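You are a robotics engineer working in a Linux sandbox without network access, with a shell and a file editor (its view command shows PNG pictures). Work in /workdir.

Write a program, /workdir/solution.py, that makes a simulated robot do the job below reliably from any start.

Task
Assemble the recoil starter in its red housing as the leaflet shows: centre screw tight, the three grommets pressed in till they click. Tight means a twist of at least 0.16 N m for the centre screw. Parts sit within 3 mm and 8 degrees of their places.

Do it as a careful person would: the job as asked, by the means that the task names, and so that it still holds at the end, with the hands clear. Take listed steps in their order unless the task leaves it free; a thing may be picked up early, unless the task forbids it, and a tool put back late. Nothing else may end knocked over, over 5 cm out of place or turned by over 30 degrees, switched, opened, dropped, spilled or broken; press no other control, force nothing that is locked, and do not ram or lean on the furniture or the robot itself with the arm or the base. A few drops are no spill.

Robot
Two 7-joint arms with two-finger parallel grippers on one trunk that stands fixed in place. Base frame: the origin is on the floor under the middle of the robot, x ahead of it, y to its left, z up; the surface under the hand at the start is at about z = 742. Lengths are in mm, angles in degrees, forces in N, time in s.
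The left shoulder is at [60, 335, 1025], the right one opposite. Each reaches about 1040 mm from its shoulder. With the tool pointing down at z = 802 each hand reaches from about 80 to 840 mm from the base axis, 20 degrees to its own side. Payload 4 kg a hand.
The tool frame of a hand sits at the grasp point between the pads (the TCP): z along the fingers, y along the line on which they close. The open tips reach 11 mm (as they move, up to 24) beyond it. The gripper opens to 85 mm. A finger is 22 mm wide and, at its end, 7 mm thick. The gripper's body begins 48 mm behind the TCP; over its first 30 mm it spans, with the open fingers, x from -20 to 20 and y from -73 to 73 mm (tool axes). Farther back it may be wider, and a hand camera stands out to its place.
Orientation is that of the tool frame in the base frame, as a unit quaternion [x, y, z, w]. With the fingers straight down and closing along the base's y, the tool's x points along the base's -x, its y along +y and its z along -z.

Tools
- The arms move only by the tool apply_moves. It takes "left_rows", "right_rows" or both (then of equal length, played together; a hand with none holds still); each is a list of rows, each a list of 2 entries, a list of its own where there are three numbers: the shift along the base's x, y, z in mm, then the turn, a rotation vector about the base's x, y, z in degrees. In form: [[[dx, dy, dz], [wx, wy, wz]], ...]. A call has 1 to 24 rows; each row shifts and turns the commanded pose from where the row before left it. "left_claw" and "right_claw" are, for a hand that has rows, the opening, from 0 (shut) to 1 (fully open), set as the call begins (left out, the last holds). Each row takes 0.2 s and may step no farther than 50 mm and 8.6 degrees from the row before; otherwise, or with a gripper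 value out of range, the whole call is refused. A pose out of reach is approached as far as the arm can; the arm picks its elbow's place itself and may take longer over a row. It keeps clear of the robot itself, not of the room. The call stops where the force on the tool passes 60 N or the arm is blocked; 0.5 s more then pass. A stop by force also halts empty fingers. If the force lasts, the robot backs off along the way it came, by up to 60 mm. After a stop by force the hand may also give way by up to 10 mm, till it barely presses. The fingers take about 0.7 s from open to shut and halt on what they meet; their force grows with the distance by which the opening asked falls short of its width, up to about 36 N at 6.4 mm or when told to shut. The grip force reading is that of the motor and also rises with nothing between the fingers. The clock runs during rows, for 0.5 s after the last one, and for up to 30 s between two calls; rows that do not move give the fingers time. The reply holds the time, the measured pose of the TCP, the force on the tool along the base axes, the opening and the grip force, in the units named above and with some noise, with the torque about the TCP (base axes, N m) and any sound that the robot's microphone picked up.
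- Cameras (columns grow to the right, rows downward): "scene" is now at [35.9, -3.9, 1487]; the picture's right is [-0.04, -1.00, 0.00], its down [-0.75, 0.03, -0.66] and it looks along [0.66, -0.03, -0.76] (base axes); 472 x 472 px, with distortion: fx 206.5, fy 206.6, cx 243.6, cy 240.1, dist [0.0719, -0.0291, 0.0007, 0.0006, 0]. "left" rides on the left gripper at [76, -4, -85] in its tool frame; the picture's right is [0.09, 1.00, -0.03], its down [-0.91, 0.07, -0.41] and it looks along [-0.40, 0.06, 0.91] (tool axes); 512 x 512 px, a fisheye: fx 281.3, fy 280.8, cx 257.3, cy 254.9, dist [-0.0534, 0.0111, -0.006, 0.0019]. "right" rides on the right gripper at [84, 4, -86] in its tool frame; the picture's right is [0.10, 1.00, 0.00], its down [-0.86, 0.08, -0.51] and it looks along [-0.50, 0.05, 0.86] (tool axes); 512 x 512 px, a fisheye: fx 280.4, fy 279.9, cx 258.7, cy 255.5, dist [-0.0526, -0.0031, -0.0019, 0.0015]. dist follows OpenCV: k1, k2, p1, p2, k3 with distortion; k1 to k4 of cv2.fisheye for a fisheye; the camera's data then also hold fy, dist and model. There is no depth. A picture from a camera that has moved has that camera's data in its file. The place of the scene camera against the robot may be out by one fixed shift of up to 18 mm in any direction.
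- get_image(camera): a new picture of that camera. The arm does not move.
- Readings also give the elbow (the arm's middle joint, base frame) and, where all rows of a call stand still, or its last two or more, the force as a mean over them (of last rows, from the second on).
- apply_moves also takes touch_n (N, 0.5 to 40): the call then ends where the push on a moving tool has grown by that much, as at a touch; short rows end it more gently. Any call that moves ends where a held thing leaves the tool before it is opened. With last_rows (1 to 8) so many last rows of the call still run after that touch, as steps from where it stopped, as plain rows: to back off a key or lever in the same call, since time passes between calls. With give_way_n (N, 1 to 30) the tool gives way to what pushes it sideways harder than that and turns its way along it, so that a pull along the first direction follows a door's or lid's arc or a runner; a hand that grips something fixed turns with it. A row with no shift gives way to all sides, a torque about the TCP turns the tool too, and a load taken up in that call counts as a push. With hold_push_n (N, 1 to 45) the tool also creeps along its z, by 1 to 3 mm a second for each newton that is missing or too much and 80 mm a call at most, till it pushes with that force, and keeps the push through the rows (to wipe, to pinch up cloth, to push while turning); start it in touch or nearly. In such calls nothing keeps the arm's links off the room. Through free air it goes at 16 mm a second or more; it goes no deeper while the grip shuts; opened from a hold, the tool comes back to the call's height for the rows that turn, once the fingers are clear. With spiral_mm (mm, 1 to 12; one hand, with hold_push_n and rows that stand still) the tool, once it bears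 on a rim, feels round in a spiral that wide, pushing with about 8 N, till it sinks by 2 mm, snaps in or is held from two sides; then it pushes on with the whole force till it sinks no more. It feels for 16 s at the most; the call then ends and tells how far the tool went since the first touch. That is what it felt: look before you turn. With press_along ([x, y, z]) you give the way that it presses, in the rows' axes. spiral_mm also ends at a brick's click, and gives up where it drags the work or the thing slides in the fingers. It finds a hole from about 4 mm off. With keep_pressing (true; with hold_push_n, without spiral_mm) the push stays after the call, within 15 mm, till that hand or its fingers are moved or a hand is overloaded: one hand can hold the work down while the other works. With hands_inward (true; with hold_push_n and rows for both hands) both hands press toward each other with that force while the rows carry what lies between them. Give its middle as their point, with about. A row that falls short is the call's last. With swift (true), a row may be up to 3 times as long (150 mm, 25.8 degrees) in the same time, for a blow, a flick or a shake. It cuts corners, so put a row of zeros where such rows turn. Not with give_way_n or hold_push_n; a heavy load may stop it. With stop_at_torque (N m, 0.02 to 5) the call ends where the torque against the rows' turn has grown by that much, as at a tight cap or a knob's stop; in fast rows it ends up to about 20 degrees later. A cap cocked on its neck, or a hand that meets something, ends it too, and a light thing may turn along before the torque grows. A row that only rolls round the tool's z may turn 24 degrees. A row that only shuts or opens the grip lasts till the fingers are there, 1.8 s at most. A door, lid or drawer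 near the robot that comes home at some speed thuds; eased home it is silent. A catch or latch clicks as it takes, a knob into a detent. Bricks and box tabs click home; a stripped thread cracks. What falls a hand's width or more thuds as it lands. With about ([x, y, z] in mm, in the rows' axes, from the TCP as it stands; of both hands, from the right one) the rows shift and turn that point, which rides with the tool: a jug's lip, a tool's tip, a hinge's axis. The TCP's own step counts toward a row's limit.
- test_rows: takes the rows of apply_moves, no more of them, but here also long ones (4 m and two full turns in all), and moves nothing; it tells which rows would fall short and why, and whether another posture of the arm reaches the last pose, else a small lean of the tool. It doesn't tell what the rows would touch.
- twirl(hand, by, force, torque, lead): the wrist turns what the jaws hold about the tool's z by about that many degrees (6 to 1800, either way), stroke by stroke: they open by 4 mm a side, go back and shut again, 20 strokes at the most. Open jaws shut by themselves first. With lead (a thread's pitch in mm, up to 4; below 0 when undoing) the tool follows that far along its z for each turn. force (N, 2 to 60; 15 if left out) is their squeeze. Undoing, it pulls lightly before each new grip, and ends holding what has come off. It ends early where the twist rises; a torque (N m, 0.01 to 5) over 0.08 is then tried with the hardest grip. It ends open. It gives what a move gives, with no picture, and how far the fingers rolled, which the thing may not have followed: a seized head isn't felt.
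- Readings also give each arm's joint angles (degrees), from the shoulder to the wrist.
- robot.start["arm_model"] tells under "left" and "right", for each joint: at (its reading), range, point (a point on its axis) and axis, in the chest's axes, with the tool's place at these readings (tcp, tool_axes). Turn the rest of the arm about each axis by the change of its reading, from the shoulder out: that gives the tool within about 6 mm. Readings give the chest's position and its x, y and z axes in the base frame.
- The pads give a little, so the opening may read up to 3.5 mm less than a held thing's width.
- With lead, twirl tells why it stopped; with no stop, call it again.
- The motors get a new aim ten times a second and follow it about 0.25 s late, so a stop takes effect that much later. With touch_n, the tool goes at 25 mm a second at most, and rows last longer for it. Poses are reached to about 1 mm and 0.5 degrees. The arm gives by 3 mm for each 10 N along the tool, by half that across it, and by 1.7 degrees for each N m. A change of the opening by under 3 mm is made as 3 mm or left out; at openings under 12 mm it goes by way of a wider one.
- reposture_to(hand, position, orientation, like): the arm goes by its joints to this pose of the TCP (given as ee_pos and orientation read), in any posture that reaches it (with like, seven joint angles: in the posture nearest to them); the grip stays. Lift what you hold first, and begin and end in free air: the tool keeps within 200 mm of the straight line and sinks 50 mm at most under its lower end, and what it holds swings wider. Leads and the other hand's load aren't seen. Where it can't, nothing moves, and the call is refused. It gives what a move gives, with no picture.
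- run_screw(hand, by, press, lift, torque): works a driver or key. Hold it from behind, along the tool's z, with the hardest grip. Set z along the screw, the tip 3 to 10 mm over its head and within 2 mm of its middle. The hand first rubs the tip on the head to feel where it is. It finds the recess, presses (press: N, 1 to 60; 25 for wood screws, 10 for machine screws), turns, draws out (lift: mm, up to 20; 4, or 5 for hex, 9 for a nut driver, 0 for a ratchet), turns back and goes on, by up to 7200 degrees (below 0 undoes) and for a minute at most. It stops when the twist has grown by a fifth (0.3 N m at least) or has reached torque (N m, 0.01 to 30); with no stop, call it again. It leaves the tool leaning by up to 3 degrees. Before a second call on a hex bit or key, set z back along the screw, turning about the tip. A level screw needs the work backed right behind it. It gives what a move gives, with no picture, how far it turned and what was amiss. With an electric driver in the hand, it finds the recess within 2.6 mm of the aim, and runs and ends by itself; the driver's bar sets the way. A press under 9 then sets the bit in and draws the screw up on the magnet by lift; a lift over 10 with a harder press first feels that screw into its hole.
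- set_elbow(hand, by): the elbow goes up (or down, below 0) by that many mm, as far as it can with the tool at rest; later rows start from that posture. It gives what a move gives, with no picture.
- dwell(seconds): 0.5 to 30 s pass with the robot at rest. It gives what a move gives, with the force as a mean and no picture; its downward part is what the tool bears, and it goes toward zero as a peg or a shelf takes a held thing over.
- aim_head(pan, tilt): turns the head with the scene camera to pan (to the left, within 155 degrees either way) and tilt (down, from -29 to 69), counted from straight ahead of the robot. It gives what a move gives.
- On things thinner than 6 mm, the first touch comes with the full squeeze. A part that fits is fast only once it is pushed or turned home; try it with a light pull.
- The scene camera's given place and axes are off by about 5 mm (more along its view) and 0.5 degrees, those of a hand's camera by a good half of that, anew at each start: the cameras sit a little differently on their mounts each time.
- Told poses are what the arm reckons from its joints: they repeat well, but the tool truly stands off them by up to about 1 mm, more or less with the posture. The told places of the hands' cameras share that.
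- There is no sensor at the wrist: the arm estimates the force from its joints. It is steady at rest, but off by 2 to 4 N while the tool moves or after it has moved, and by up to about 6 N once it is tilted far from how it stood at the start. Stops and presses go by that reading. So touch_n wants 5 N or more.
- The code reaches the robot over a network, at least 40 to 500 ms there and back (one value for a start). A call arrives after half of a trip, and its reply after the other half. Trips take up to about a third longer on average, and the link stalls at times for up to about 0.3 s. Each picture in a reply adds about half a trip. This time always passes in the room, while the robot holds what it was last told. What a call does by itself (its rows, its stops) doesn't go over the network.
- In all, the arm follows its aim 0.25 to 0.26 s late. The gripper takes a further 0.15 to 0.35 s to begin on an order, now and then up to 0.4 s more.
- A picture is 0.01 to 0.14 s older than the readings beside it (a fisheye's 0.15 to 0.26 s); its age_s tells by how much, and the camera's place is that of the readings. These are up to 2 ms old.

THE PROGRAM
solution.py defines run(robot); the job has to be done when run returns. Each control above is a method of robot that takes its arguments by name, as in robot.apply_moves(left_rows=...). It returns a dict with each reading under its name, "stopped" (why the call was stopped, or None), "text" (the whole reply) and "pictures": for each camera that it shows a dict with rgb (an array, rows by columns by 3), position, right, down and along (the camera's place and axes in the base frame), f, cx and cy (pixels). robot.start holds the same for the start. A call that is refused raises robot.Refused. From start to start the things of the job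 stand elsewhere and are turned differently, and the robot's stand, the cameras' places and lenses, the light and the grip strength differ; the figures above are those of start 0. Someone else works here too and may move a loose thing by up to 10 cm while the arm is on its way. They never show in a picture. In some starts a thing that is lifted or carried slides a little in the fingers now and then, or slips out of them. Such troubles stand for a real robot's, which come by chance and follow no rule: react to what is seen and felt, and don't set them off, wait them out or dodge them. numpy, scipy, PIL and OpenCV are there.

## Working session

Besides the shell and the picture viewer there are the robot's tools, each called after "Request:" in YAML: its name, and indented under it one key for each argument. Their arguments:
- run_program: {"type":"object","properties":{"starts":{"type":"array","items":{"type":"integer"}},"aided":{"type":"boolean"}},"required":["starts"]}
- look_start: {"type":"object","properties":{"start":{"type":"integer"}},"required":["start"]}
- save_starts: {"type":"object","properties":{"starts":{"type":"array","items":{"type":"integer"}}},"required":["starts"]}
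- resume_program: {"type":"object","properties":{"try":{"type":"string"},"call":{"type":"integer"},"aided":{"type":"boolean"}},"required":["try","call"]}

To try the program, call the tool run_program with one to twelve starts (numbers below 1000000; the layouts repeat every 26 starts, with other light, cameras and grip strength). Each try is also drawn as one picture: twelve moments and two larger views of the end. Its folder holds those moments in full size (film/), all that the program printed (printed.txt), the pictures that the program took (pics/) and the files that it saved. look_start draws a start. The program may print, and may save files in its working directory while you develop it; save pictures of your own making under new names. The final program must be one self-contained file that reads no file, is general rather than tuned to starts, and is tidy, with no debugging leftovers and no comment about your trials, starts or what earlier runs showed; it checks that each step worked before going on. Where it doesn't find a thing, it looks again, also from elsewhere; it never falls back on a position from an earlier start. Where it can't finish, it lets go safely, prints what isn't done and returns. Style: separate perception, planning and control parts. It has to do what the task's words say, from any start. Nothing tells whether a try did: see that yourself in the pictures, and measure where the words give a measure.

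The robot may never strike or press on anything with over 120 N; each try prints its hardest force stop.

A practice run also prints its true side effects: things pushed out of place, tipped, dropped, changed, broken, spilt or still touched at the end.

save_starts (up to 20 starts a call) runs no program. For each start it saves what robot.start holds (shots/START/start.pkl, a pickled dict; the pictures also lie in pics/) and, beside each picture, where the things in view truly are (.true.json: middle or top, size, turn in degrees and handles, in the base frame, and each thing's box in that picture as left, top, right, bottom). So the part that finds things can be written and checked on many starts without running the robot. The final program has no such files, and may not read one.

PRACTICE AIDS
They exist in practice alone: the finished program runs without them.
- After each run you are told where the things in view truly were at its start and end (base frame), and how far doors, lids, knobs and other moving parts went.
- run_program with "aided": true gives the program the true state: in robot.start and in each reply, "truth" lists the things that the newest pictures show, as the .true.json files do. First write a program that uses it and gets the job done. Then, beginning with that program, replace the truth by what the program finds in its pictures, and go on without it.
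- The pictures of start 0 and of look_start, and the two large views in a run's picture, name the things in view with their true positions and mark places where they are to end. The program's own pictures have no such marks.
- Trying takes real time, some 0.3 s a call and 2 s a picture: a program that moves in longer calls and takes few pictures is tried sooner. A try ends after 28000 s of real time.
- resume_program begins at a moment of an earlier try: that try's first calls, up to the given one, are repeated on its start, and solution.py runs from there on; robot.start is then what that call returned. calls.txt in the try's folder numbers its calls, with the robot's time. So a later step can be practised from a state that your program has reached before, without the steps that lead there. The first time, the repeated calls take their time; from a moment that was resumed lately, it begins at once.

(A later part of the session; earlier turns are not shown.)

```bash
cd /workdir; cat src/20_vision.py
```

```text
# =============================================================================
# Perception: cameras, and fitting shapes to the edges in their pictures
# =============================================================================

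MARGIN = 32

# The colours that a thing can show: ranges of log(red / green), log(red / blue) and brightness.
TONES = {
    "housing": ((0.35, 3), (0.3, 3), (30, 256)),
    "tray": ((-0.1, 0.55), (0.24, 1.3), (50, 256)),
    "spring cassette": ((-0.3, 0.3), (-0.4, 0.45), (0, 200)),
    "shim": ((-0.2, 0.5), (-0.1, 3), (70, 256)),
    "rope pulley": ((-0.2, 0.2), (-0.3, 0.4), (150, 256)),
    "pawl": ((-0.3, 0.3), (-0.4, 0.45), (0, 140)),
    "friction spring": ((-0.3, 0.35), (-0.4, 0.5), (30, 256)),
    "friction plate": ((-0.2, 0.3), (-0.05, 1.2), (40, 256)),
    "centre screw": ((-0.3, 0.25), (-0.4, 0.38), (50, 256)),
    "grommet": ((-0.3, 0.3), (-0.4, 0.45), (0, 140)),
}


def windows(padded, pixels, reach):
    """The square patches of a padded picture round these pixels."""
    columns, rows = (np.round(pixels).astype(int) + MARGIN - reach).T
    return sliding_window_view(padded, (2 * reach + 1,) * 2)[rows, columns]


class View:
    """One fisheye picture with the pose of its camera and of the hand that carries it."""

    def __init__(self, picture, camera, tool, width):
        self.rgb = picture["rgb"]
        self.focal = np.array([picture["f"], picture.get("fy", picture["f"])])
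        self.centre = np.array([picture["cx"], picture["cy"]])
        self.distortion = np.append(np.asarray(picture["dist"], float)[3::-1], 1)
        self.camera, self.tool, self.width = camera, tool, width
        self.hand = Body(hand_shape(round(width * 2) / 2), tool)
        self.held, self.masks = [], {}

    @property
    def eye(self):
        return self.camera[:3, 3]

    @cached_property
    def smooth(self):
        return cv2.GaussianBlur(self.rgb.astype(np.float32), (0, 0), 0.6)

    def project(self, points):
        local = (points - self.eye) @ self.camera[:3, :3]
        radius = norm(local[..., :2], axis=-1) + 1e-9
        angle = np.minimum(np.arctan2(radius, local[..., 2]), 1.5)
        bent = angle * np.polyval(self.distortion, angle ** 2)
        return local[..., :2] * (bent / radius)[..., None] * self.focal + self.centre

    def rays(self, flat):
        angle = bent = norm(flat, axis=-1, keepdims=True)
        for _ in range(8):
            angle = bent / np.polyval(self.distortion, angle ** 2)
        return np.concatenate([unit(flat) * np.sin(angle), np.cos(angle)], -1)

    def on_plane(self, pixels, height):
        """Where the rays through these pixels meet a level plane."""
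        rays = self.rays((pixels - self.centre) / self.focal) @ self.camera[:3, :3].T
        return self.eye + rays * (height - self.eye[2]) / rays[..., 2:]

    def inside(self, pixels):
        size = np.array(self.rgb.shape[1::-1])
        return (((pixels > 5) & (pixels < size - 6)).all(-1)
                & (norm(pixels - size / 2, axis=-1) < 0.53 * size[0]))

    def sees(self, points, others=()):
        seen = self.inside(self.project(points))
        rays = unit(self.eye - points)
        for other in (self.hand, *self.held, *others):
            size = np.hypot(other.shape.radius, other.shape.height) * other.scale
            if other is self.hand or (norm(np.cross(other.middle - points, rays), axis=1) < size).any():
                lifted = points + (0 if other is self.hand else 2) * rays
                seen &= ~other.shape.hides(other.local(lifted), other.local(self.eye))
        return seen

    def outline(self, body, others=()):
        """The body's visible edge samples: points, pixels and normals in the picture."""
        local, tangents = body.outline(self.eye)
        points = body.point(local)
        if not isinstance(body.shape, Pads):
            seen = self.sees(points, others)
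            points, tangents = points[seen], tangents[seen]
        pixels = self.project(points)
        along = unit(self.project(points + 0.1 * tangents @ body.frame[:3, :3].T) - pixels)
        return points, pixels, along[:, ::-1] * (1, -1)

    def colours(self, pixels):
        grid = np.asarray(pixels, np.float32).reshape(len(pixels), -1, 2)
        values = cv2.remap(self.smooth, grid, None, cv2.INTER_CUBIC, borderMode=cv2.BORDER_REPLICATE)
        return values.reshape(*np.shape(pixels)[:-1], 3)

    def nearest_edges(self, pixels, normals, reach):
        """For each sample, the offset along its normal to the likeliest edge, and a weight."""
        steps = np.arange(-reach - 1, reach + 1.01, 0.5)
        lines = pixels[:, None] + normals[:, None] * steps[:, None]
        along = (normals[:, ::-1] * (1, -1))[:, None]
        profile = sum(self.colours(lines + k * along) for k in (-1, 0, 1)) / 3
        slope = norm(profile[:, 2:] - profile[:, :-2], axis=2)
        before, middle, after = slope[:, :-2], slope[:, 1:-1], slope[:, 2:]
        steps = steps[2:-2]
        merit = ((middle >= before) & (middle > after)) * np.sqrt(middle) * np.exp(-(steps / reach) ** 2)
        pick = np.arange(len(pixels)), merit.argmax(1)
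        fine = 0.25 * (before - after)[pick] / np.minimum((before - 2 * middle + after)[pick], -1e-6)
        weight = np.clip((middle[pick] - 3) / 10, 0, 1) * (merit[pick] > 0)
        return np.where(weight > 0, steps[pick[1]] + fine, 0), weight

    @cached_property
    def edge_directions(self):
        """A padded complex picture: twice the gradient's angle, with its strength up to 1."""
        soft = cv2.GaussianBlur(np.log(self.rgb.astype(np.float32) + 25), (0, 0), 1.0)
        gradient = (cv2.Sobel(soft, -1, 1, 0) + 1j * cv2.Sobel(soft, -1, 0, 1)) / 8
        field = (gradient ** 2).sum(2) / ((abs(gradient) ** 2).sum(2) + 0.05 ** 2)
        return np.pad(field.astype(np.complex64), MARGIN)

    @cached_property
    def tones(self):
        soft = np.pad(self.smooth, ((MARGIN, MARGIN), (MARGIN, MARGIN), (0, 0)))
        red, green, blue = np.moveaxis(np.log(soft + 15), 2, 0)
        return np.stack([red - green, red - blue, soft.max(2)], 2)

    def tinted(self, body, reach=0, others=()):
        """The share of the body that shows its own colours, for each shift of up to reach pixels."""
        name = body.shape.name
        if name not in TONES:
            return 1.0
        if name not in self.masks:
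            self.masks[name] = cv2.inRange(self.tones, *np.transpose(TONES[name])) > 0
        points = body.point(body.shape.filling)
        pixels = self.project(points[self.sees(points, others)])
        return windows(self.masks[name], pixels, reach).sum(0) / max(len(pixels), 1)

    def match(self, body, reach, others=()):
        """How well the body's outline and colour match, for each shift of up to reach pixels."""
        _, pixels, normals = self.outline(body, others)
        if len(pixels) < 12:
            return np.zeros((2 * reach + 1,) * 2)
        keep = np.linspace(0, len(pixels) - 1, min(len(pixels), 200 if reach > 4 else 2000)).astype(int)
        weights = ((normals[keep] @ (1, -1j)) ** 2).astype(np.complex64)
        shown = np.sqrt(len(pixels) / len(body.outline(self.eye)[0]))
        agreement = np.tensordot(weights, windows(self.edge_directions, pixels[keep], reach), 1).real / len(keep)
        return agreement * shown * (0.2 + 0.8 * self.tinted(body, reach, others))


class Overhead(View):
    """A view redrawn as a plain camera would see it that looks straight down from the same eye.

    The edges of the things that are already known are blanked out.
    """

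    def __init__(self, view, focal, known):
        self.camera, self.masks, half = pose(view.eye, turn(180 * X)), {}, int(1.4 * focal)
        self.focal, self.centre = np.full(2, focal), np.full(2, half)
        pixels = np.stack(np.meshgrid(*[np.arange(2 * half)] * 2), -1)
        soft = cv2.GaussianBlur(view.rgb, (0, 0), 0.35 * view.focal[0] / focal)
        self.rgb = cv2.remap(soft, view.project(self.on_plane(pixels, 0)).astype(np.float32), None, cv2.INTER_LINEAR)
        blank = np.zeros(self.edge_directions.shape, np.uint8)
        for body in (*known, *view.held):
            cv2.fillConvexPoly(blank, cv2.convexHull(np.round(self.project(body.cloud)).astype(np.int32) + MARGIN), 1)
        self.edge_directions[cv2.dilate(blank, None, iterations=2) > 0] = 0

    def sees(self, points, others=()):
        return self.inside(self.project(points))

    def project(self, points):
        local = (points - self.eye) @ self.camera[:3, :3]
        return local[..., :2] / np.maximum(local[..., 2:], 1) * self.focal + self.centre

    def rays(self, flat):
        return np.concatenate([flat, np.ones_like(flat[..., :1])], -1)


def support(views, body, others=()):
    """The share of the body's visible outline that lies on edges, lessened if the colours are wrong."""
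    hits = count = shown = 0
    for view in views:
        _, pixels, normals = view.outline(body, others)
        if len(pixels) >= 8:
            offset, weight = view.nearest_edges(pixels, normals, 1.5)
            aligned = windows(view.edge_directions, pixels, 0).ravel() * (normals @ (1, -1j)) ** 2
            tint = min(1.0, 0.3 + np.mean(view.tinted(body, 0, others)))
            hits += tint * np.sum(weight * (abs(offset) < 1) * (abs(np.angle(aligned)) < 0.9))
            count += len(pixels)
            shown = max(shown, len(pixels) / len(body.outline(view.eye)[0]))
    return hits / max(count, 1) * min(1, shown / 0.35)


def fit(views, body, spread, axes=np.eye(3), reaches=(4, 3, 2, 1.5, 1.5), others=(), start=None):
    """Moves the body till its outline lies on the pictures' edges.

    spread tells how far the body may be off: along and about the three axes, and in
    percent of its scale.  A zero holds that freedom fixed.
    """
    spread = np.append(spread, np.zeros(7 - len(spread)))
    basis = np.eye(7)
    basis[:3, :3] = basis[3:6, 3:6] = axes
    basis = (basis * spread)[:, spread > 0]
    prior, body = body, start or body
    for reach in reaches:
        middle, slopes, offsets, weights = body.middle, [], [], []
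        for view in views:
            points, pixels, normals = view.outline(body, others)
            if len(points) < 8:
                continue
            pull = np.stack([((view.project(points + 0.1 * e) - pixels) * normals).sum(1) * 10
                             for e in (X, Y, Z)], 1)
            lever = points - middle
            slopes.append(np.column_stack([pull, np.radians(np.cross(lever, pull)), (lever * pull).sum(1) / 100]))
            offset, weight = view.nearest_edges(pixels, normals, reach)
            offsets.append(offset)
            weights.append(weight)
        if not slopes:
            return replace(body, support=0.0)
        slopes, offsets, weights = np.concatenate(slopes) @ basis, np.concatenate(offsets), np.concatenate(weights)
        drift = np.linalg.pinv(basis) @ np.r_[middle - prior.middle, turn_vector(body.frame @ inv(prior.frame)),
                                              100 * np.log(body.scale / prior.scale)]
        step = np.zeros(len(drift))
        for _ in range(5):
            trust = weights / (1 + ((offsets - slopes @ step) / (0.3 * reach)) ** 2)
            step = np.linalg.solve(slopes.T * trust @ slopes + np.eye(len(step)), slopes.T @ (trust * offsets) - drift)
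        step = basis @ step
        growth, rotation = np.exp(step[6] / 100), turn(step[3:6])
        position = middle + step[:3] + growth * rotation @ (body.position - middle)
        body = Body(body.shape, pose(position, rotation @ body.frame[:3, :3]), body.scale * growth)
    return replace(body, support=support(views, body, others))


def slide(view, body, reach, others=()):
    """Slides the body, at its height, to the best match within reach pixels."""
    scores = view.match(body, reach, others)
    row, column = np.unravel_index(scores.argmax(), scores.shape)
    middle = body.middle
    target = view.on_plane(view.project(middle) + (column - reach, row - reach), middle[2])
    return replace(body.moved(target - middle), support=scores.max()) if scores.any() else replace(body, support=0.0)


def distinct(bodies, distance, count):
    """The best supported bodies that lie apart from each other."""
    kept = []
    for body in sorted(bodies, key=lambda b: -b.support):
        if len(kept) < count and all(body.apart(other) > distance for other in kept):
            kept.append(body)
    return kept


def search(view, guesses, centre, radius, grain, known=()):
    """Slides each guess over the disc round the centre, in steps of grain mm, and lists its best places."""
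    reach, found = 26, []
    overhead = Overhead(view, (view.eye[2] - centre[2]) / grain, known)
    count = int(np.ceil(radius / ((reach - 2) * grain)))
    steps = (np.arange(count) - (count - 1) / 2) * 2 * (reach - 2) * grain
    for x, y in product(steps, steps):
        spot = centre + (x, y, 0)
        if np.hypot(x, y) < radius + reach * grain and overhead.sees(spot):
            for guess in guesses:
                found.append(slide(overhead, guess.moved((spot - guess.middle) * (1, 1, 0)), reach))
    return [body for body in found if norm((body.middle - centre)[:2]) < radius]


def triangulate(views, body, reach, spread, others=()):
    """Moves the body to where the lines of sight through its best match in each view meet."""
    stiffness, pull = np.diag(0.2 / np.square(spread[:3])), np.zeros(3)
    for view in views:
        pixels = int(np.clip(reach * view.focal[0] / norm(body.middle - view.eye), 3, MARGIN - 2))
        seen = slide(view, body, pixels, others)
        ray = unit(seen.middle - view.eye)
        across = (np.eye(3) - np.outer(ray, ray)) * min(1, max(seen.support, 0) / 0.4) ** 4
        stiffness, pull = stiffness + across, pull + across @ (seen.middle - body.middle)
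    return body.moved(np.linalg.solve(stiffness, pull))


def pad_error(views):
    """The shift and turn, in the tool frame, by which the told camera sees its own pads displaced."""
    errors, weights = [], []
    for view in views:
        pads = Body(Pads(view.width), view.tool)
        ray = unit(pads.position - view.eye)
        starts = [slide(view, pads.moved(depth * ray), 22) for depth in np.arange(-10, 10.1, 1.0)]
        seen = fit([view], pads, (4, 4, 4, 0.3, 0.3, 0.3), start=max(starts, key=lambda b: b.support),
                   reaches=(3, 2, 1.5, 1.5, 1.5))
        error = inv(view.tool) @ seen.frame
        errors.append(np.r_[error[:3, 3], turn_vector(error)])
        weights.append(seen.support ** 6 + 1e-9)
    error = np.average(errors, 0, weights)
    return pose(error[:3], turn(error[3:]))
```

```bash
cd /workdir; cat src/25_scene.py src/30_planning.py
```

```text
# =============================================================================
# Perception: finding and following the things on the bench
# =============================================================================

BENCH_HEIGHT = 742.0
GRAIN = {RIM: 2.5, TRAY: 4.0, PULLEY: 1.6, CASSETTE: 1.2, PLATE: 1.2}
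FINE_GRAIN = 0.8
LEAST_SUPPORT = {RIM: 0.5, HOUSING: 0.45, TRAY: 0.55, CASSETTE: 0.45, PULLEY: 0.4, PLATE: 0.55,
                 GROMMET: 0.55, PAWL: 0.5, SHIM: 0.55, SPRING: 0.52, SCREW: 0.48}


def resting(shape, scale, level, rotation=np.eye(3)):
    """The body over the origin, turned like this, with its lowest point at the level."""
    body = Body(shape, pose(rotation=rotation), scale)
    return body.moved(Z * (level - body.cloud[:, 2].min()))


def is_seen(body):
    return body is not None and body.support >= LEAST_SUPPORT[body.shape]


def nearest_views(views, point, count):
    seeing = [view for view in views if view.sees(point[None])[0]]
    return sorted(seeing, key=lambda view: norm(view.eye - point))[:count]


def mark_bearing(views, body, radius, height, weights, others=()):
    """The bearing on a circle round the body's axis at which a tone stands out from its neighbours."""
    points = body.point(radius * bearing(np.arange(360.0)) + height * Z)
    contrast = np.zeros(360)
    for view in views:
        seen = view.sees(points, others)
        tone = np.full(360, np.nan)
        tone[seen] = windows(view.tones @ weights, view.project(points[seen]), 0).ravel()
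        tone = np.mean([np.roll(tone, k) for k in range(-3, 4)], 0)
        contrast += np.nan_to_num(tone - np.maximum(np.roll(tone, 12), np.roll(tone, -12)))
    return contrast


def orient(views, body, others=()):
    """Turns a nearly round body about its axis till its small features match the pictures."""
    if body.shape is CASSETTE:
        return body.spun(mark_bearing(views, body, 32.5, 11, Z, others).argmax() + 90)
    if body.shape is HOUSING:
        return body.spun(120 * mark_bearing(views, body, 58, 25, Y - X, [body])[::120].argmax())
    if body.shape in (RIM, PULLEY):
        options = [body.spun(angle) for angle in np.arange(0, body.shape.period, 3.75) - body.shape.period / 2]
        return max(options, key=lambda option: sum(view.match(option, 0, others).item() for view in views))
    return body


def refine(views, body, spread, reach=4.0, others=()):
    """The body's pose by the pictures, from a guess that is up to reach mm off."""
    body = triangulate(views, body, reach, spread, others)
    body = fit(views, body, spread, reaches=(4, 3, 2.5, 2), others=others)
    return fit(views, orient(views, body, others), spread, reaches=(2.5, 2, 1.5, 1.5), others=others)


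def locate(views, guesses, centre, radius, spread, known=(), others=(), count=4):
    """The likeliest pose of a thing within the radius, or None."""
    grain = GRAIN.get(guesses[0].shape, FINE_GRAIN)
    centre = np.array([centre[0], centre[1], guesses[0].middle[2]])
    rough = [body for view in views for body in search(view, guesses, centre, radius, grain, known)]
    found = [refine(nearest_views(views, body.middle, 4), body, spread, 4 * grain, others)
             for body in distinct(rough, 3 * grain, count)]
    return max(found, key=lambda body: body.support, default=None)


class Scene:
    """What is known of the bench: the housing, the tray, the loose parts and the fitted ones."""

    def __init__(self):
        self.housing = self.tray = None
        self.loose = []
        self.seated = []

    @property
    def floor(self):
        return self.housing.position[2] if self.housing else BENCH_HEIGHT

    @property
    def fitted(self):
        return [part.carried(self.housing.frame) for part in self.seated]

    def bodies(self, *without):
        return [body for body in (self.housing, self.tray, *self.fitted, *self.loose)
                if body is not None and body not in without]

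    def find_housing(self, views):
        scales = [self.housing.scale] if self.housing else (0.9, 0.96, 1.02, 1.08)
        guesses = [resting(RIM, scale, self.floor).spun(yaw) for scale in scales for yaw in (0, 40, 80)]
        spread = (10, 10, 2, 0, 0, 10) if self.housing else (10, 10, 10, 0, 0, 10, 5)
        rim = locate(views, guesses, np.mean([view.eye for view in views], 0), 350, spread, count=2)
        if rim is not None:
            near = nearest_views(views, rim.middle, 4)
            rims = [refine(near, replace(rim, scale=rim.scale * change), spread)
                    for change in ([1] if self.housing else (0.95, 0.975, 1, 1.025, 1.05))]
            rim = max(rims, key=lambda body: body.support)
        if is_seen(rim):
            self.housing = orient(views, replace(rim, shape=HOUSING))
        return is_seen(rim)

    def find_tray(self, views):
        guesses = [resting(TRAY, self.housing.scale, self.floor).spun(yaw) for yaw in range(0, 360, 5)]
        tray = locate(views, guesses, self.housing.position, 280, (10, 10, 2, 0, 0, 5), [self.housing])
        if is_seen(tray):
            self.tray = tray
        return is_seen(tray)

    def laid_out(self, shape):
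        """The poses in which a part can have been laid out, over the origin."""
        scale, top = self.housing.scale, self.floor + 10 * self.housing.scale
        if shape in (CASSETTE, PULLEY, PLATE):
            return [resting(shape, scale, self.floor)]
        if shape is PAWL:
            return [resting(shape, scale, top).spun(yaw) for yaw in range(0, 360, 15)]
        if shape is SHIM:
            rib = self.tray.frame[:3, 0]
            return [resting(shape, scale, top + 8 * scale),
                    *(resting(shape, scale, top, turn(rib * lean)) for lean in (-26, -17, 0, 17, 26))]
        return [resting(shape, scale, top + rise * scale) for rise in ((0, 4.8) if shape is SCREW else (0,))]

    def find_part(self, views, guesses, centre, radius):
        shape = guesses[0].shape
        part = locate(views, guesses, centre, radius, self.spread(shape), [self.housing, *self.loose], self.bodies())
        if is_seen(part):
            self.loose.append(part)
        return part

    def follow_part(self, views, part):
        """Updates a loose part and the tray by close views.  Gives None if the part has gone."""
        if self.tray and self.tray.shape.distance(self.tray.local(part.middle)) < 40:
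            tray = refine(views, self.tray, (2, 2, 2, 0.3, 0.3, 1), 3, self.loose)
            self.tray = tray if is_seen(tray) else self.tray
        self.loose.remove(part)
        part = refine(views, part, self.spread(part.shape), 6, self.bodies())
        print('  part', part.shape.name, part.position, round(part.tilt, 1), round(part.yaw, 1), round(part.support, 2))
        if not is_seen(part):
            return None
        self.loose.append(part)
        return part

    def follow_housing(self, views):
        level = self.housing.at(pose(self.housing.position, turn(Z * self.housing.yaw)))
        housing = triangulate(views, level, 5, (5, 5, 2), self.fitted)
        fitted = [part.carried(housing.frame) for part in self.seated]
        housing = fit(views, housing, (3, 3, 2, 0.2, 0.2, 4), reaches=(5, 4, 3, 2, 1.5, 1.5), others=fitted)
        print('  housing', housing.position - self.housing.position, round(housing.yaw - self.housing.yaw, 1), round(housing.support, 2))
        if is_seen(housing):
            self.housing = housing
        return is_seen(housing)

    def follow_pulley(self, views):
        index = [part.shape for part in self.seated].index(PULLEY)
        fitted = self.fitted
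        pulley = fit(views, fitted.pop(index), (0.5, 0.5, 0.3, 0.1, 0.1, 4), others=[self.housing, *fitted])
        self.seated[index] = pulley.carried(inv(self.housing.frame))
        print('  pulley', self.seated[index].position, round(self.seated[index].yaw, 1), round(pulley.support, 2))

    def seat(self, step):
        """The part of this step as it is to sit."""
        base = next(body for body in (self.housing, *self.fitted) if body.shape is step.base)
        return Body(step.shape, pose(base.point(step.place), base.frame[:3, :3]), base.scale).spun(step.yaw)

    @staticmethod
    def spread(shape):
        tilt = {SHIM: 8, SCREW: 1.5, GROMMET: 1.5}.get(shape, 0.3)
        return 3, 3, 2, tilt, tilt, 6


# =============================================================================
# Planning: what an arm reaches, and how the fingers keep clear of things
# =============================================================================

DOWN = np.diag([-1.0, 1.0, -1.0])


def attitude(yaw, pitch=0.0):
    """A tool's rotation: fingers down, pitched away from the camera's side, and yawed."""
    return turn(Z * yaw) @ turn(-Y * pitch) @ DOWN


def tips(tool):
    return transform(tool, 24 * Z)


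def raised(tool, height):
    """The pose, lifted if need be till the fingertips are at this height."""
    return shifted(tool, Z * max(0, height - tips(tool)[2]))


def separation(a, b):
    """Distance between two poses, with a degree counted as a millimetre."""
    return np.hypot(norm((a - b)[:3, 3]), norm(turn_vector(a @ inv(b))))


class Reach:
    """How far one arm stretches and how far its wrist rolls."""

    def __init__(self, start, side):
        model = start["arm_model"][side]
        joints = np.array(model["point"])
        self.shoulder = joints[1] + start["chest position"]
        self.span = norm(joints[3] - joints[1]) + norm(joints[5] - joints[3]) - 14
        self.hand_length = norm(model["tcp"] - joints[5])
        self.sense = 1 if side == "left" else -1

    def spare(self, tool):
        """How much farther the wrist could go from the shoulder."""
        return self.span - norm(transform(tool, -Z * self.hand_length) - self.shoulder)

    def split(self, tool):
        """The tool's lean, and its yaw counted without passing the wrist's stop."""
        lean = swing(-Z, tool[:3, 2])
        yaw = azimuth(turn(-lean) @ -tool[:3, 0])
        middle = azimuth(tool[:3, 3] - self.shoulder) + self.sense * 145
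        return lean, middle + wrap(yaw - middle)

    def roll(self, tool):
        """How far the wrist is rolled from where the camera faces the shoulder."""
        return self.sense * (self.split(tool)[1] - azimuth(tool[:3, 3] - self.shoulder))

    def leaned(self, tool, pivot=None):
        """The pose itself, or leaned toward the shoulder by as little as brings it within reach."""
        pivot = tips(tool) if pivot is None else pivot
        axis = unit(np.cross(pivot - self.shoulder, Z))
        for _ in range(200):
            if self.spare(tool) >= 0:
                break
            tool = turned(tool, 0.25 * axis, pivot)
        return tool

    def effort(self, tool):
        """How awkward a pose is for the arm."""
        roll = self.roll(tool)
        if not -10 < roll < 305:
            return np.inf
        camera_ahead = max(0, tool[0, 0])
        return ((max(0, -self.spare(tool)) / 9) ** 2 + (angle_between(-Z, tool[:3, 2]) / 14) ** 2
                + ((roll - 40) / 170) ** 2 + camera_ahead * max(0, tool[0, 3] - 620) / 30)

    def path(self, a, b, step):
        (lean_a, yaw_a), (lean_b, yaw_b) = self.split(a), self.split(b)
        shift = (b - a)[:3, 3]
        count = int(max(norm(shift) / step, (abs(yaw_b - yaw_a) + norm(lean_b - lean_a)) / 8.4)) + 1
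        return [pose(a[:3, 3] + t * shift, turn(lean_a + t * (lean_b - lean_a)) @ attitude(yaw_a + t * (yaw_b - yaw_a)))
                for t in np.arange(1, count + 1) / count]


@dataclass(frozen=True)
class Pinch:
    """A way to hold a part: the point between the fingertips, the width, and the tool's yaw."""
    centre: tuple
    width: float
    yaw: float = 0.0
    cost: float = 0.0


PINCHES = {
    CASSETTE: [Pinch((0, 0, 5.3), 58, yaw, abs(yaw - 90) / 100) for yaw in (45, 70, 90, 110, 135, 270)],
    SHIM: [Pinch((0, 0, -depth), 30, 0, cost) for depth, cost in ((3, 0), (2, 1), (1, 4), (0, 12), (-0.5, 30))],
    PULLEY: [Pinch((0, 0, 12), 56, yaw) for yaw in (0, 30, 60, 85, 140, 180, 240)],
    PAWL: [Pinch((1.24, 6.43, 1.8), 23.6, yaw) for yaw in (-11, 169)],
    SPRING: [Pinch((0, 0, 2), 21.4)],
    PLATE: [Pinch((0, 0, 2), 54)],
    SCREW: [Pinch((0, 0, 12.9), 10)],
    GROMMET: [Pinch((0, 0, 10), 13), Pinch((0, 0, 11.5), 13, 0, 2)],
}


@dataclass(frozen=True, eq=False)
class Grasp:
    """A planned hold: the tool's poses for picking and for placing, and the jaws' widths."""
    cost: float
    pick: np.ndarray = None
    place: np.ndarray = None
    width: float = 0.0
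    opening: float = 0.0


class Surroundings:
    """The things round a part that the hand has to keep clear of."""

    def __init__(self, part, others, floor):
        self.part, self.floor = part, floor
        self.others = [other for other in others if other.shape.distance(other.local(part.middle)) < 60]
        cloud = np.concatenate([np.zeros((0, 3)), *(other.cloud for other in self.others)])
        self.cloud = cloud[norm(cloud - part.middle, axis=1) < 75]

    def clearance(self, tool, width, opening):
        """The least gap round the hand while its jaws move between the two widths."""
        own = transform(inv(tool), self.part.cloud)
        points = np.concatenate([transform(inv(tool), self.cloud), own[abs(own[:, 1]) > width / 2 + 0.3]])
        points[:, 1] = abs(points[:, 1])
        centres, halves = np.concatenate([hand_boxes(width), hand_boxes(opening), CAMERA_BOX], 1)
        beyond = abs(points[:, None] - centres) - halves
        gaps = norm(np.maximum(beyond, 0), axis=2) + np.minimum(beyond.max(2), 0)
        corners = (centres + halves * CORNERS[:, None]).reshape(-1, 3)
        corners = transform(tool, np.concatenate([corners, corners * (1, -1, 1)]))
        return min(gaps.min(initial=np.inf), corners[:, 2].min() - self.floor,
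                   *(other.shape.distance(other.local(corners)).min() for other in self.others))

    def best_tool(self, reach, grip, width, opening, limit):
        """The cheapest tool pose that has the part in this grip, with its cost."""
        spins = (0,) if self.part.shape.period else range(0, 360, 10)
        tools = [self.part.frame @ pose(rotation=turn(Z * spin)) @ grip for spin in spins]
        best = None
        for effort, tool in sorted(((reach.effort(tool), tool) for tool in tools), key=lambda pair: pair[0]):
            if effort >= limit:
                break
            cost = effort + 12 * np.exp(-self.clearance(tool, width, opening) / 0.7)
            if cost < limit:
                limit, best = cost, tool
        return (np.inf if best is None else limit), best


def plan_grasp(reach, source, target):
    """The cheapest grasp that takes the part from one of the surroundings to the other."""
    part, best = source.part, Grasp(300.0)
    for pinch, pitch, offset, play in product(PINCHES[part.shape], (0, 7, -7, 14, -14, 22, -22, 32, -32, -45, -60),
                                              (0, 4, -4, 7, -7), (9, 5)):
        width = pinch.width * part.scale
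        cost = pinch.cost + (offset / 6) ** 2 + (9 - play) / 2
        grip = (pose(np.multiply(pinch.centre, part.scale), attitude(pinch.yaw, pitch))
                @ pose((offset, 0, -tip_reach(width))))
        tools = []
        for surroundings in (source, target):
            if cost < best.cost:
                extra, tool = surroundings.best_tool(reach, grip, width, width + play, best.cost - cost)
                cost += extra
                tools.append(tool)
        if cost < best.cost:
            best = Grasp(cost, *tools, width, width + play)
    return best


def second_viewpoint(reach, near):
    """A reachable pose from which the camera sees the spot under the near pose from another side."""
    ahead = unit(-near[:3, 0] * (1, 1, 0))
    side = np.cross(Z, ahead)
    options = [shifted(near, a * ahead + b * side) for a, b in ((70, 0), (50, 40), (50, -40), (0, 60), (0, -60))]
    return max(options, key=lambda tool: min(0, reach.spare(tool)))


def placing_pose(reach, load, seat, planned, lead):
    """The tool pose, near the planned one, that has the held part in line with its seat."""
    spins = np.arange(0, 360, load.shape.period or 1)
    tool = min((seat.spun(spin).frame @ inv(load.frame) for spin in spins), key=lambda t: separation(t, planned))
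    return shifted(reach.leaned(shifted(tool, lead * Z), seat.position + lead * Z), -lead * Z)


@dataclass(frozen=True, eq=False)
class Step:
    """A step of the leaflet.

    The part goes to a place on its base.  It begins to engage lead mm above that place,
    and the fingers may let go of it from slack mm above it.
    """
    shape: Shape
    base: Shape
    place: np.ndarray
    lead: float
    slack: float = 0.0
    yaw: float = 0.0


STEPS = [Step(CASSETTE, HOUSING, 4 * Z, 40),
         Step(SHIM, HOUSING, 15 * Z, 29, slack=12),
         Step(PULLEY, HOUSING, 16.6 * Z, 27.4),
         Step(PAWL, PULLEY, 19 * Z + PIN * X, 7),
         Step(PAWL, PULLEY, 19 * Z - PIN * X, 7, yaw=180),
         Step(SPRING, HOUSING, 35.6 * Z, 8.4, slack=1),
         Step(PLATE, HOUSING, 44 * Z, 2),
         Step(SCREW, HOUSING, 34.8 * Z, 11.2, slack=7),
         *(Step(GROMMET, HOUSING, ear + 20 * Z, 8, slack=4) for ear in EARS)]
```

```bash
cd /workdir; cat src/40_control.py src/50_task.py dev/exp4.py dev/dbg.py dev/off.py
```

```text
# =============================================================================
# Control: the moves of one arm
# =============================================================================

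FULL_OPENING = 85.0
TOUCH = 6.0


class Trouble(Exception):
    """Something did not go as planned."""


class Dropped(Trouble):
    """The held part has left the fingers."""


class Arm:
    """One arm with its hand and camera.

    aim is the commanded pose, tool the measured one, and load the held part in the tool frame.
    """

    def __init__(self, robot, side):
        self.robot, self.side = robot, side
        self.reach = Reach(robot.start, side)
        self.read(robot.start)
        self.aim = self.tool
        self.load = None
        self.mounts = []
        self.correction = np.eye(4)

    @property
    def held(self):
        return self.load.carried(self.tool)

    def read(self, reply):
        self.reply = reply
        self.tool = pose(reply[self.side + "_ee_pos"],
                         Rotation.from_quat(reply[self.side + "_orientation"]).as_matrix())
        self.width = reply[self.side + "_width"]
        self.force = np.array(reply[self.side + "_contact_force"])
        self.torque = np.array(reply[self.side + "_wrist_torque"])

    def play(self, frames, opening=None, **options):
        """Runs through these commanded poses, one a row.  Tells whether the move was stopped."""
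        if opening is not None:
            options[self.side + "_claw"] = float(np.clip(opening / FULL_OPENING, 0, 1))
        while frames:
            chunk = [self.aim, *frames[:24]]
            rows = [[(b - a)[:3, 3].tolist(), turn_vector(b @ inv(a)).tolist()] for a, b in zip(chunk, chunk[1:])]
            self.read(self.robot.apply_moves(**{self.side + "_rows": rows}, **options))
            self.aim, frames = chunk[-1], frames[24:]
            reason = self.reply["stopped"]
            if reason:
                self.aim = self.tool
                if "left the tool" not in reason:
                    return True
                if self.load:
                    raise Dropped(f"the {self.load.shape.name} slipped out of the fingers")
                row = min(range(1, len(chunk)), key=lambda k: separation(chunk[k], self.tool))
                frames = self.reach.path(self.aim, chunk[row], 20) + chunk[row + 1:] + frames
        return False

    def move(self, *targets, step=40.0, rest=0, opening=None, **options):
        frames = [self.aim]
        for target in targets:
            frames += self.reach.path(frames[-1], target, step)
        return self.play(frames[1:] + frames[-1:] * rest, opening, **options)

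    def wait(self, rows=3, opening=None):
        self.play([self.aim] * rows, opening)

    def travel(self, target, height, opening=None):
        """Goes to the target, with the fingertips at least this high on the way."""
        way = [self.reach.leaned(frame) for frame in (raised(self.aim, height), raised(target, height), target)]
        if self.move(*way, rest=2, opening=opening):
            raise Trouble(f"the {self.side} arm was stopped on its way")

    def settle(self, target, tolerance):
        """Comes down on the target again and again, allowing for the joints' friction, till it is met."""
        aim = target
        for slack in (1, 1, 1.2, 1.5, 2):
            self.move(shifted(aim, 6 * Z), step=15)
            self.move(aim, step=2, rest=2)
            miss = tips(self.tool) - tips(target)
            if norm(miss[:2]) < slack * tolerance:
                break
            aim = shifted(aim, -0.85 * miss)
        return miss

    def lower(self, height, step=2.0):
        """Lowers the tool till it is at this height.  Tells whether it touched something before."""
        for _ in range(3):
            left = self.tool[2, 3] - height
            if abs(left) < 0.3:
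                break
            if self.move(shifted(self.aim, -left * Z), step=step, rest=1, touch_n=TOUCH):
                return True
        return False

    def rise(self, distance, step=8.0, rest=0):
        self.move(self.reach.leaned(shifted(self.aim, distance * Z)), step=step, rest=rest)

    def release(self, opening):
        self.load = None
        self.wait(5, opening)

    def look(self):
        picture = self.robot.get_image(camera=self.side)["pictures"][self.side]
        axes = np.array([picture["right"], picture["down"], picture["along"]], float).T
        told = pose(picture["position"], Rotation.from_matrix(axes).as_matrix())
        self.mounts.append(inv(self.tool) @ told)
        mount = np.median(self.mounts, 0)
        mount = pose(mount[:3, 3], Rotation.from_matrix(mount[:3, :3]).as_matrix())
        tool = told @ inv(mount)
        view = View(picture, tool @ self.correction @ mount, tool, self.width)
        view.held = [self.load.carried(tool)] if self.load else []
        return view

    def calibrate(self, views):
        """Corrects the camera's told place by where these views show the finger pads."""
        change = inv(pad_error(views))
        self.correction = change @ self.correction
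        for view in views:
            view.camera = view.tool @ change @ inv(view.tool) @ view.camera


# =============================================================================
# Control: the job
# =============================================================================

SURVEY = ((600, 300), (700, 200), (620, 60))


class Job:
    def __init__(self, robot):
        self.arms = [Arm(robot, "left"), Arm(robot, "right")]
        self.arm = None
        self.scene = Scene()

    @property
    def clear_height(self):
        return self.scene.floor + 82

    def park(self, arm):
        arm.travel(pose((420, 380 * arm.reach.sense, 1000), attitude(0)), self.clear_height + 40, FULL_OPENING)

    def use(self, arm):
        if arm is not self.arm:
            self.park(next(other for other in self.arms if other is not arm))
            self.arm = arm
        return arm

    def look_down(self, point, height, opening=FULL_OPENING):
        """A view with the camera about over the point and the hand this high above the bench."""
        target = pose((point[0] + 50, point[1], self.scene.floor + height), attitude(0))
        self.arm.travel(target, self.clear_height + 20, opening)
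        return self.arm.look()

    def study(self, near, opening=None):
        """Two close views of the spot under a pose, ending at that pose."""
        arm, high = self.arm, raised(near, self.clear_height)
        arm.travel(second_viewpoint(arm.reach, high), self.clear_height, opening)
        first = arm.look()
        arm.travel(near, self.clear_height)
        return [first, arm.look()]

    def survey(self):
        scene, views = self.scene, []
        for arm, spots in zip(self.arms, (((550, 300), (650, 200), (570, 80)), ((570, 0), (670, -100), (570, -180)))):
            self.use(arm)
            views += [self.look_down(spot, 173, opening) for spot, opening in zip(spots, (55, 70, 85))]
            arm.calibrate(views[-3:])
        if not scene.find_housing(views) or not scene.find_tray(views[3:]):
            raise Trouble("no housing")
        for shape in (PULLEY, CASSETTE, PLATE):
            scene.find_part(views[:3], scene.laid_out(shape), (600, 200), 330)
        views = [self.look_down(scene.tray.point(along * Y), 115) for along in (-60, 0, 60)]
        for shape in (GROMMET, GROMMET, GROMMET, PAWL, PAWL, SHIM, SPRING, SCREW):
            scene.find_part(views, scene.laid_out(shape), scene.tray.position, 130)

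    def plan(self, arm, part, step):
        scene = self.scene
        others = scene.bodies(part)
        return plan_grasp(arm.reach, Surroundings(part, others, scene.floor),
                          Surroundings(scene.seat(step).moved(step.slack * Z), others, scene.floor))

    def pick(self, step):
        scene = self.scene
        parts = [part for part in scene.loose if part.shape is step.shape]
        if not parts:
            raise Trouble(f"the {step.shape.name} was not found")
        options = [(arm, part, self.plan(arm, part, step)) for arm in self.arms for part in parts]
        arm, part, grasp = min(options, key=lambda o: o[2].cost - o[0].reach.sense * o[1].position[1] / 100)
        self.use(arm)
        part = scene.follow_part(self.study(shifted(grasp.pick, 25 * Z), grasp.opening + 25), part)
        if part is None:
            raise Trouble(f"the {step.shape.name} is no longer where it was")
        grasp = self.plan(arm, part, step)
        print('  grasp', arm.side, round(grasp.cost, 1), *arm.reach.split(grasp.pick), *arm.reach.split(grasp.place),
              part.local(transform(grasp.pick, Z * tip_reach(grasp.width))), grasp.opening - grasp.width)
        pick = arm.reach.leaned(grasp.pick)
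        arm.travel(shifted(pick, 21 * Z), scene.floor + 45, grasp.opening)
        arm.settle(shifted(pick, 14 * Z), 0.5)
        touched = arm.lower(pick[2, 3])
        print('  down', touched, tips(arm.tool) - tips(pick), arm.force)
        arm.wait(6, 0)
        view = arm.look()
        print('  width', arm.width - grasp.width, arm.force)
        if not -3.5 < arm.width - grasp.width < 1.5:
            raise Trouble(f"the fingers missed the {step.shape.name}")
        load = part.carried(inv(view.tool))
        arm.load = load.moved(-Y * (inv(view.tool) @ pose(tips(pick)))[1, 3])
        self.check_load([view])
        arm.rise(20, step=4)
        return grasp

    def check_load(self, views):
        arm, view = self.arm, views[-1]
        view.held = []
        part = fit([view], arm.load.carried(view.tool), (1, 0.5, 0.3, 0.5, 2, 3), view.tool[:3, :3])
        load = part.carried(inv(view.tool))
        print('  load', load.middle - arm.load.middle, turn_vector(load.frame @ inv(arm.load.frame)), round(load.support, 2), arm.width)
        arm.load = load
        for view in views:
            view.held = [load.carried(view.tool)]

    def insert(self, step, grasp):
        arm, scene, lead = self.arm, self.scene, step.lead * self.scene.housing.scale
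        for _ in range(3):
            place = placing_pose(arm.reach, arm.load, scene.seat(step), grasp.place, lead)
            views = self.study(shifted(place, (lead + 10) * Z))
            self.check_load(views)
            if not scene.follow_housing(views):
                raise Trouble("the housing has moved")
            if step.base is PULLEY:
                scene.follow_pulley(views)
            place = placing_pose(arm.reach, arm.load, scene.seat(step), grasp.place, lead)
            miss = arm.settle(shifted(place, (lead + 2.5) * Z), 0.3)
            touched = arm.lower(place[2, 3] - 3, step=1.5)
            print('  insert', miss, touched, tips(arm.tool) - tips(place), arm.force, 'call', len(arm.robot.log) - 1)
            arm.look()
            if arm.tool[2, 3] - place[2, 3] < step.slack + 1.5:
                return
            arm.rise(10)
        raise Trouble(f"the {step.shape.name} does not go in")

    def inspect(self, step):
        arm, scene = self.arm, self.scene
        arm.rise(30, rest=2)
        views = [arm.look()]
        arm.travel(second_viewpoint(arm.reach, raised(arm.aim, self.clear_height)), self.clear_height, FULL_OPENING)
        views.append(arm.look())
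        scene.follow_housing(views)
        seat = scene.seat(step)
        part = refine(views, seat, (2, 2, 4, 2, 2, 5), 5, scene.bodies())
        print('  inspect', seat.local(part.position), turn_vector(inv(seat.frame) @ part.frame), round(part.support, 2))
        scene.seated.append(seat.carried(inv(scene.housing.frame)))


def extra(r): return [l for l in r['text'].split('\n') if not l.startswith(('left','right','time','chest','head'))]
def run(robot):
    job=Job(robot); job.survey(); print([(b.shape.name[-5:],round(b.support,2)) for b in job.scene.loose])
    for step in STEPS[:7]+STEPS[8:]+STEPS[7:8]:
        print('==',step.shape.name,len(robot.log)-1)
        try:
            g=job.pick(step); job.insert(step,g); arm=job.arm
            if step.shape is SCREW: break
            if step.shape is GROMMET:
                for f in (10,18,26):
                    arm.move(shifted(arm.aim,-10*Z),step=1,touch_n=f); print('  press',f,arm.held.position-job.scene.seat(step).position,arm.force,extra(arm.reply))
                arm.look()
            arm.release(g.opening); job.inspect(step)
        except Trouble as e:
            print('TROUBLE',e); job.arm.release(job.arm.width+8); job.arm.rise(40,rest=2); job.arm.look()
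            if step.shape is PULLEY: break

# ---- development wrapper ----
import pickle as _pk, json as _js
class _Rec:
    def __init__(s,robot): s._r=robot; s.start=robot.start; s.Refused=robot.Refused; s.log=[('start',{},robot.start)]
    def __getattr__(s,n):
        f=getattr(s._r,n)
        def g(**kw):
            r=f(**kw); s.log.append((n,kw,r)); return r
        return g
_run=run
def run(robot):
    rec=_Rec(robot); np.set_printoptions(precision=1,suppress=True,linewidth=200,legacy='1.25')
    try: _run(rec)
    finally:
        for n,kw,r in rec.log:
            for p in r.get('pictures',{}).values():
                if 'rgb' in p: p['png']=cv2.imencode('.png',p.pop('rgb'))[1]
        _pk.dump(rec.log,open('log.pkl','wb'))
import pickle,sys,time,cv2,numpy as np
sys.path.insert(0,'/workdir/dev')
from core import *
np.set_printoptions(precision=2,suppress=True,linewidth=200)
def toolof(r,side): return pose(r[side+'_ee_pos'],Rotation.from_quat(r[side+'_orientation']).as_matrix())
def mkview(p,last,side,corr=np.eye(4)):
    if 'rgb' not in p: p['rgb']=cv2.imdecode(p['png'],1)
    axes=np.array([p['right'],p['down'],p['along']],float).T
    told=pose(p['position'],Rotation.from_matrix(axes).as_matrix()); tool=toolof(last,side)
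    v=View(p,tool@corr@inv(tool)@told,tool,last[side+'_width']); v.side=side
    return v
def pkview(f,corr=np.eye(4)):
    d=pickle.load(open(f,'rb')); side,p=list(d['pictures'].items())[0]
    if isinstance(corr,dict): corr=corr[side]
    v=mkview(p,d['last'],side,corr); v.truth=d.get('truth'); return v
COL=[(0,255,0),(255,0,255),(0,255,255),(255,255,0),(0,128,255),(255,128,0)]
def draw(v,bodies,sc=2,others=(),crop=None,label=None,size=None):
    """crop: (centre point, half px)"""
    im=v.rgb; o=np.zeros(2)
    if crop is not None:
        c=np.round(v.project(np.asarray(crop[0],float))).astype(int); h=crop[1]
        big=np.pad(im,((600,600),(600,600),(0,0))); c=np.clip(c,-100,600)
        im=big[c[1]-h+600:c[1]+h+600,c[0]-h+600:c[0]+h+600]; o=c-h
        if size: sc=size/(2*h)
    im=cv2.resize(im,None,fx=sc,fy=sc,interpolation=cv2.INTER_CUBIC)
    for i,b in enumerate(bodies):
        _,px,n=v.outline(b,[x for x in others if x is not b])
        for p in px:
            q=((p-o+.5)*sc-.5); cv2.circle(im,(int(round(q[0])),int(round(q[1]))),1 if sc>1.9 else 0,COL[i%6],-1)
    im=np.ascontiguousarray(im[::-1,::-1])
    if label: cv2.putText(im,label,(4,14),0,.45,(0,0,0),3); cv2.putText(im,label,(4,14),0,.45,(255,255,0),1)
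    return im
def save(name,ims,cols):
    ims=list(ims); cols=min(cols,len(ims))
    while len(ims)%cols: ims.append(ims[0]*0)
    cv2.imwrite(name,np.vstack([np.hstack(ims[i:i+cols]) for i in range(0,len(ims),cols)])[:,:,::-1])
exec(open('/workdir/dev/fromtruth.py').read())
def runviews(run,calib=True):
    log=pickle.load(open(f'/workdir/runs/{run}/log.pkl','rb')); last=log[0][2]; raw=[]
    for i,(n,kw,r) in enumerate(log):
        if 'left_ee_pos' in r: last=r
        if n=='get_image' and kw['camera']!='scene': raw.append((i,r['pictures'][kw['camera']],last,kw['camera'],r.get('truth')))
    corr={}
    for s in ('left','right'):
        vs=[mkview(*x[1:4]) for x in raw if x[3]==s][:3]
        corr[s]=inv(pad_error(vs)) if vs and calib else np.eye(4)
    V={}
    for i,p,l,s,t in raw:
        V[i]=mkview(p,l,s,corr[s]); V[i].truth=t; V[i].last=l
    return V,log
def plane(v,body,origin,u,w,half,res):
    g=np.arange(-half,half+1e-6,res); A,Bb=np.meshgrid(g,-g)
    P=body.point(np.array(origin)+A[...,None]*np.array(u)+Bb[...,None]*np.array(w))
    im=cv2.remap(v.rgb,v.project(P).astype(np.float32),None,cv2.INTER_CUBIC)
    for a in np.arange(-(half//5)*5,half+.1,5):
        for b in np.arange(-(half//5)*5,half+.1,5): cv2.circle(im,(int(round((a+half)/res)),int(round((b+half)/res))),1+(a==0==b),(0,255,255),-1)
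    return im
```

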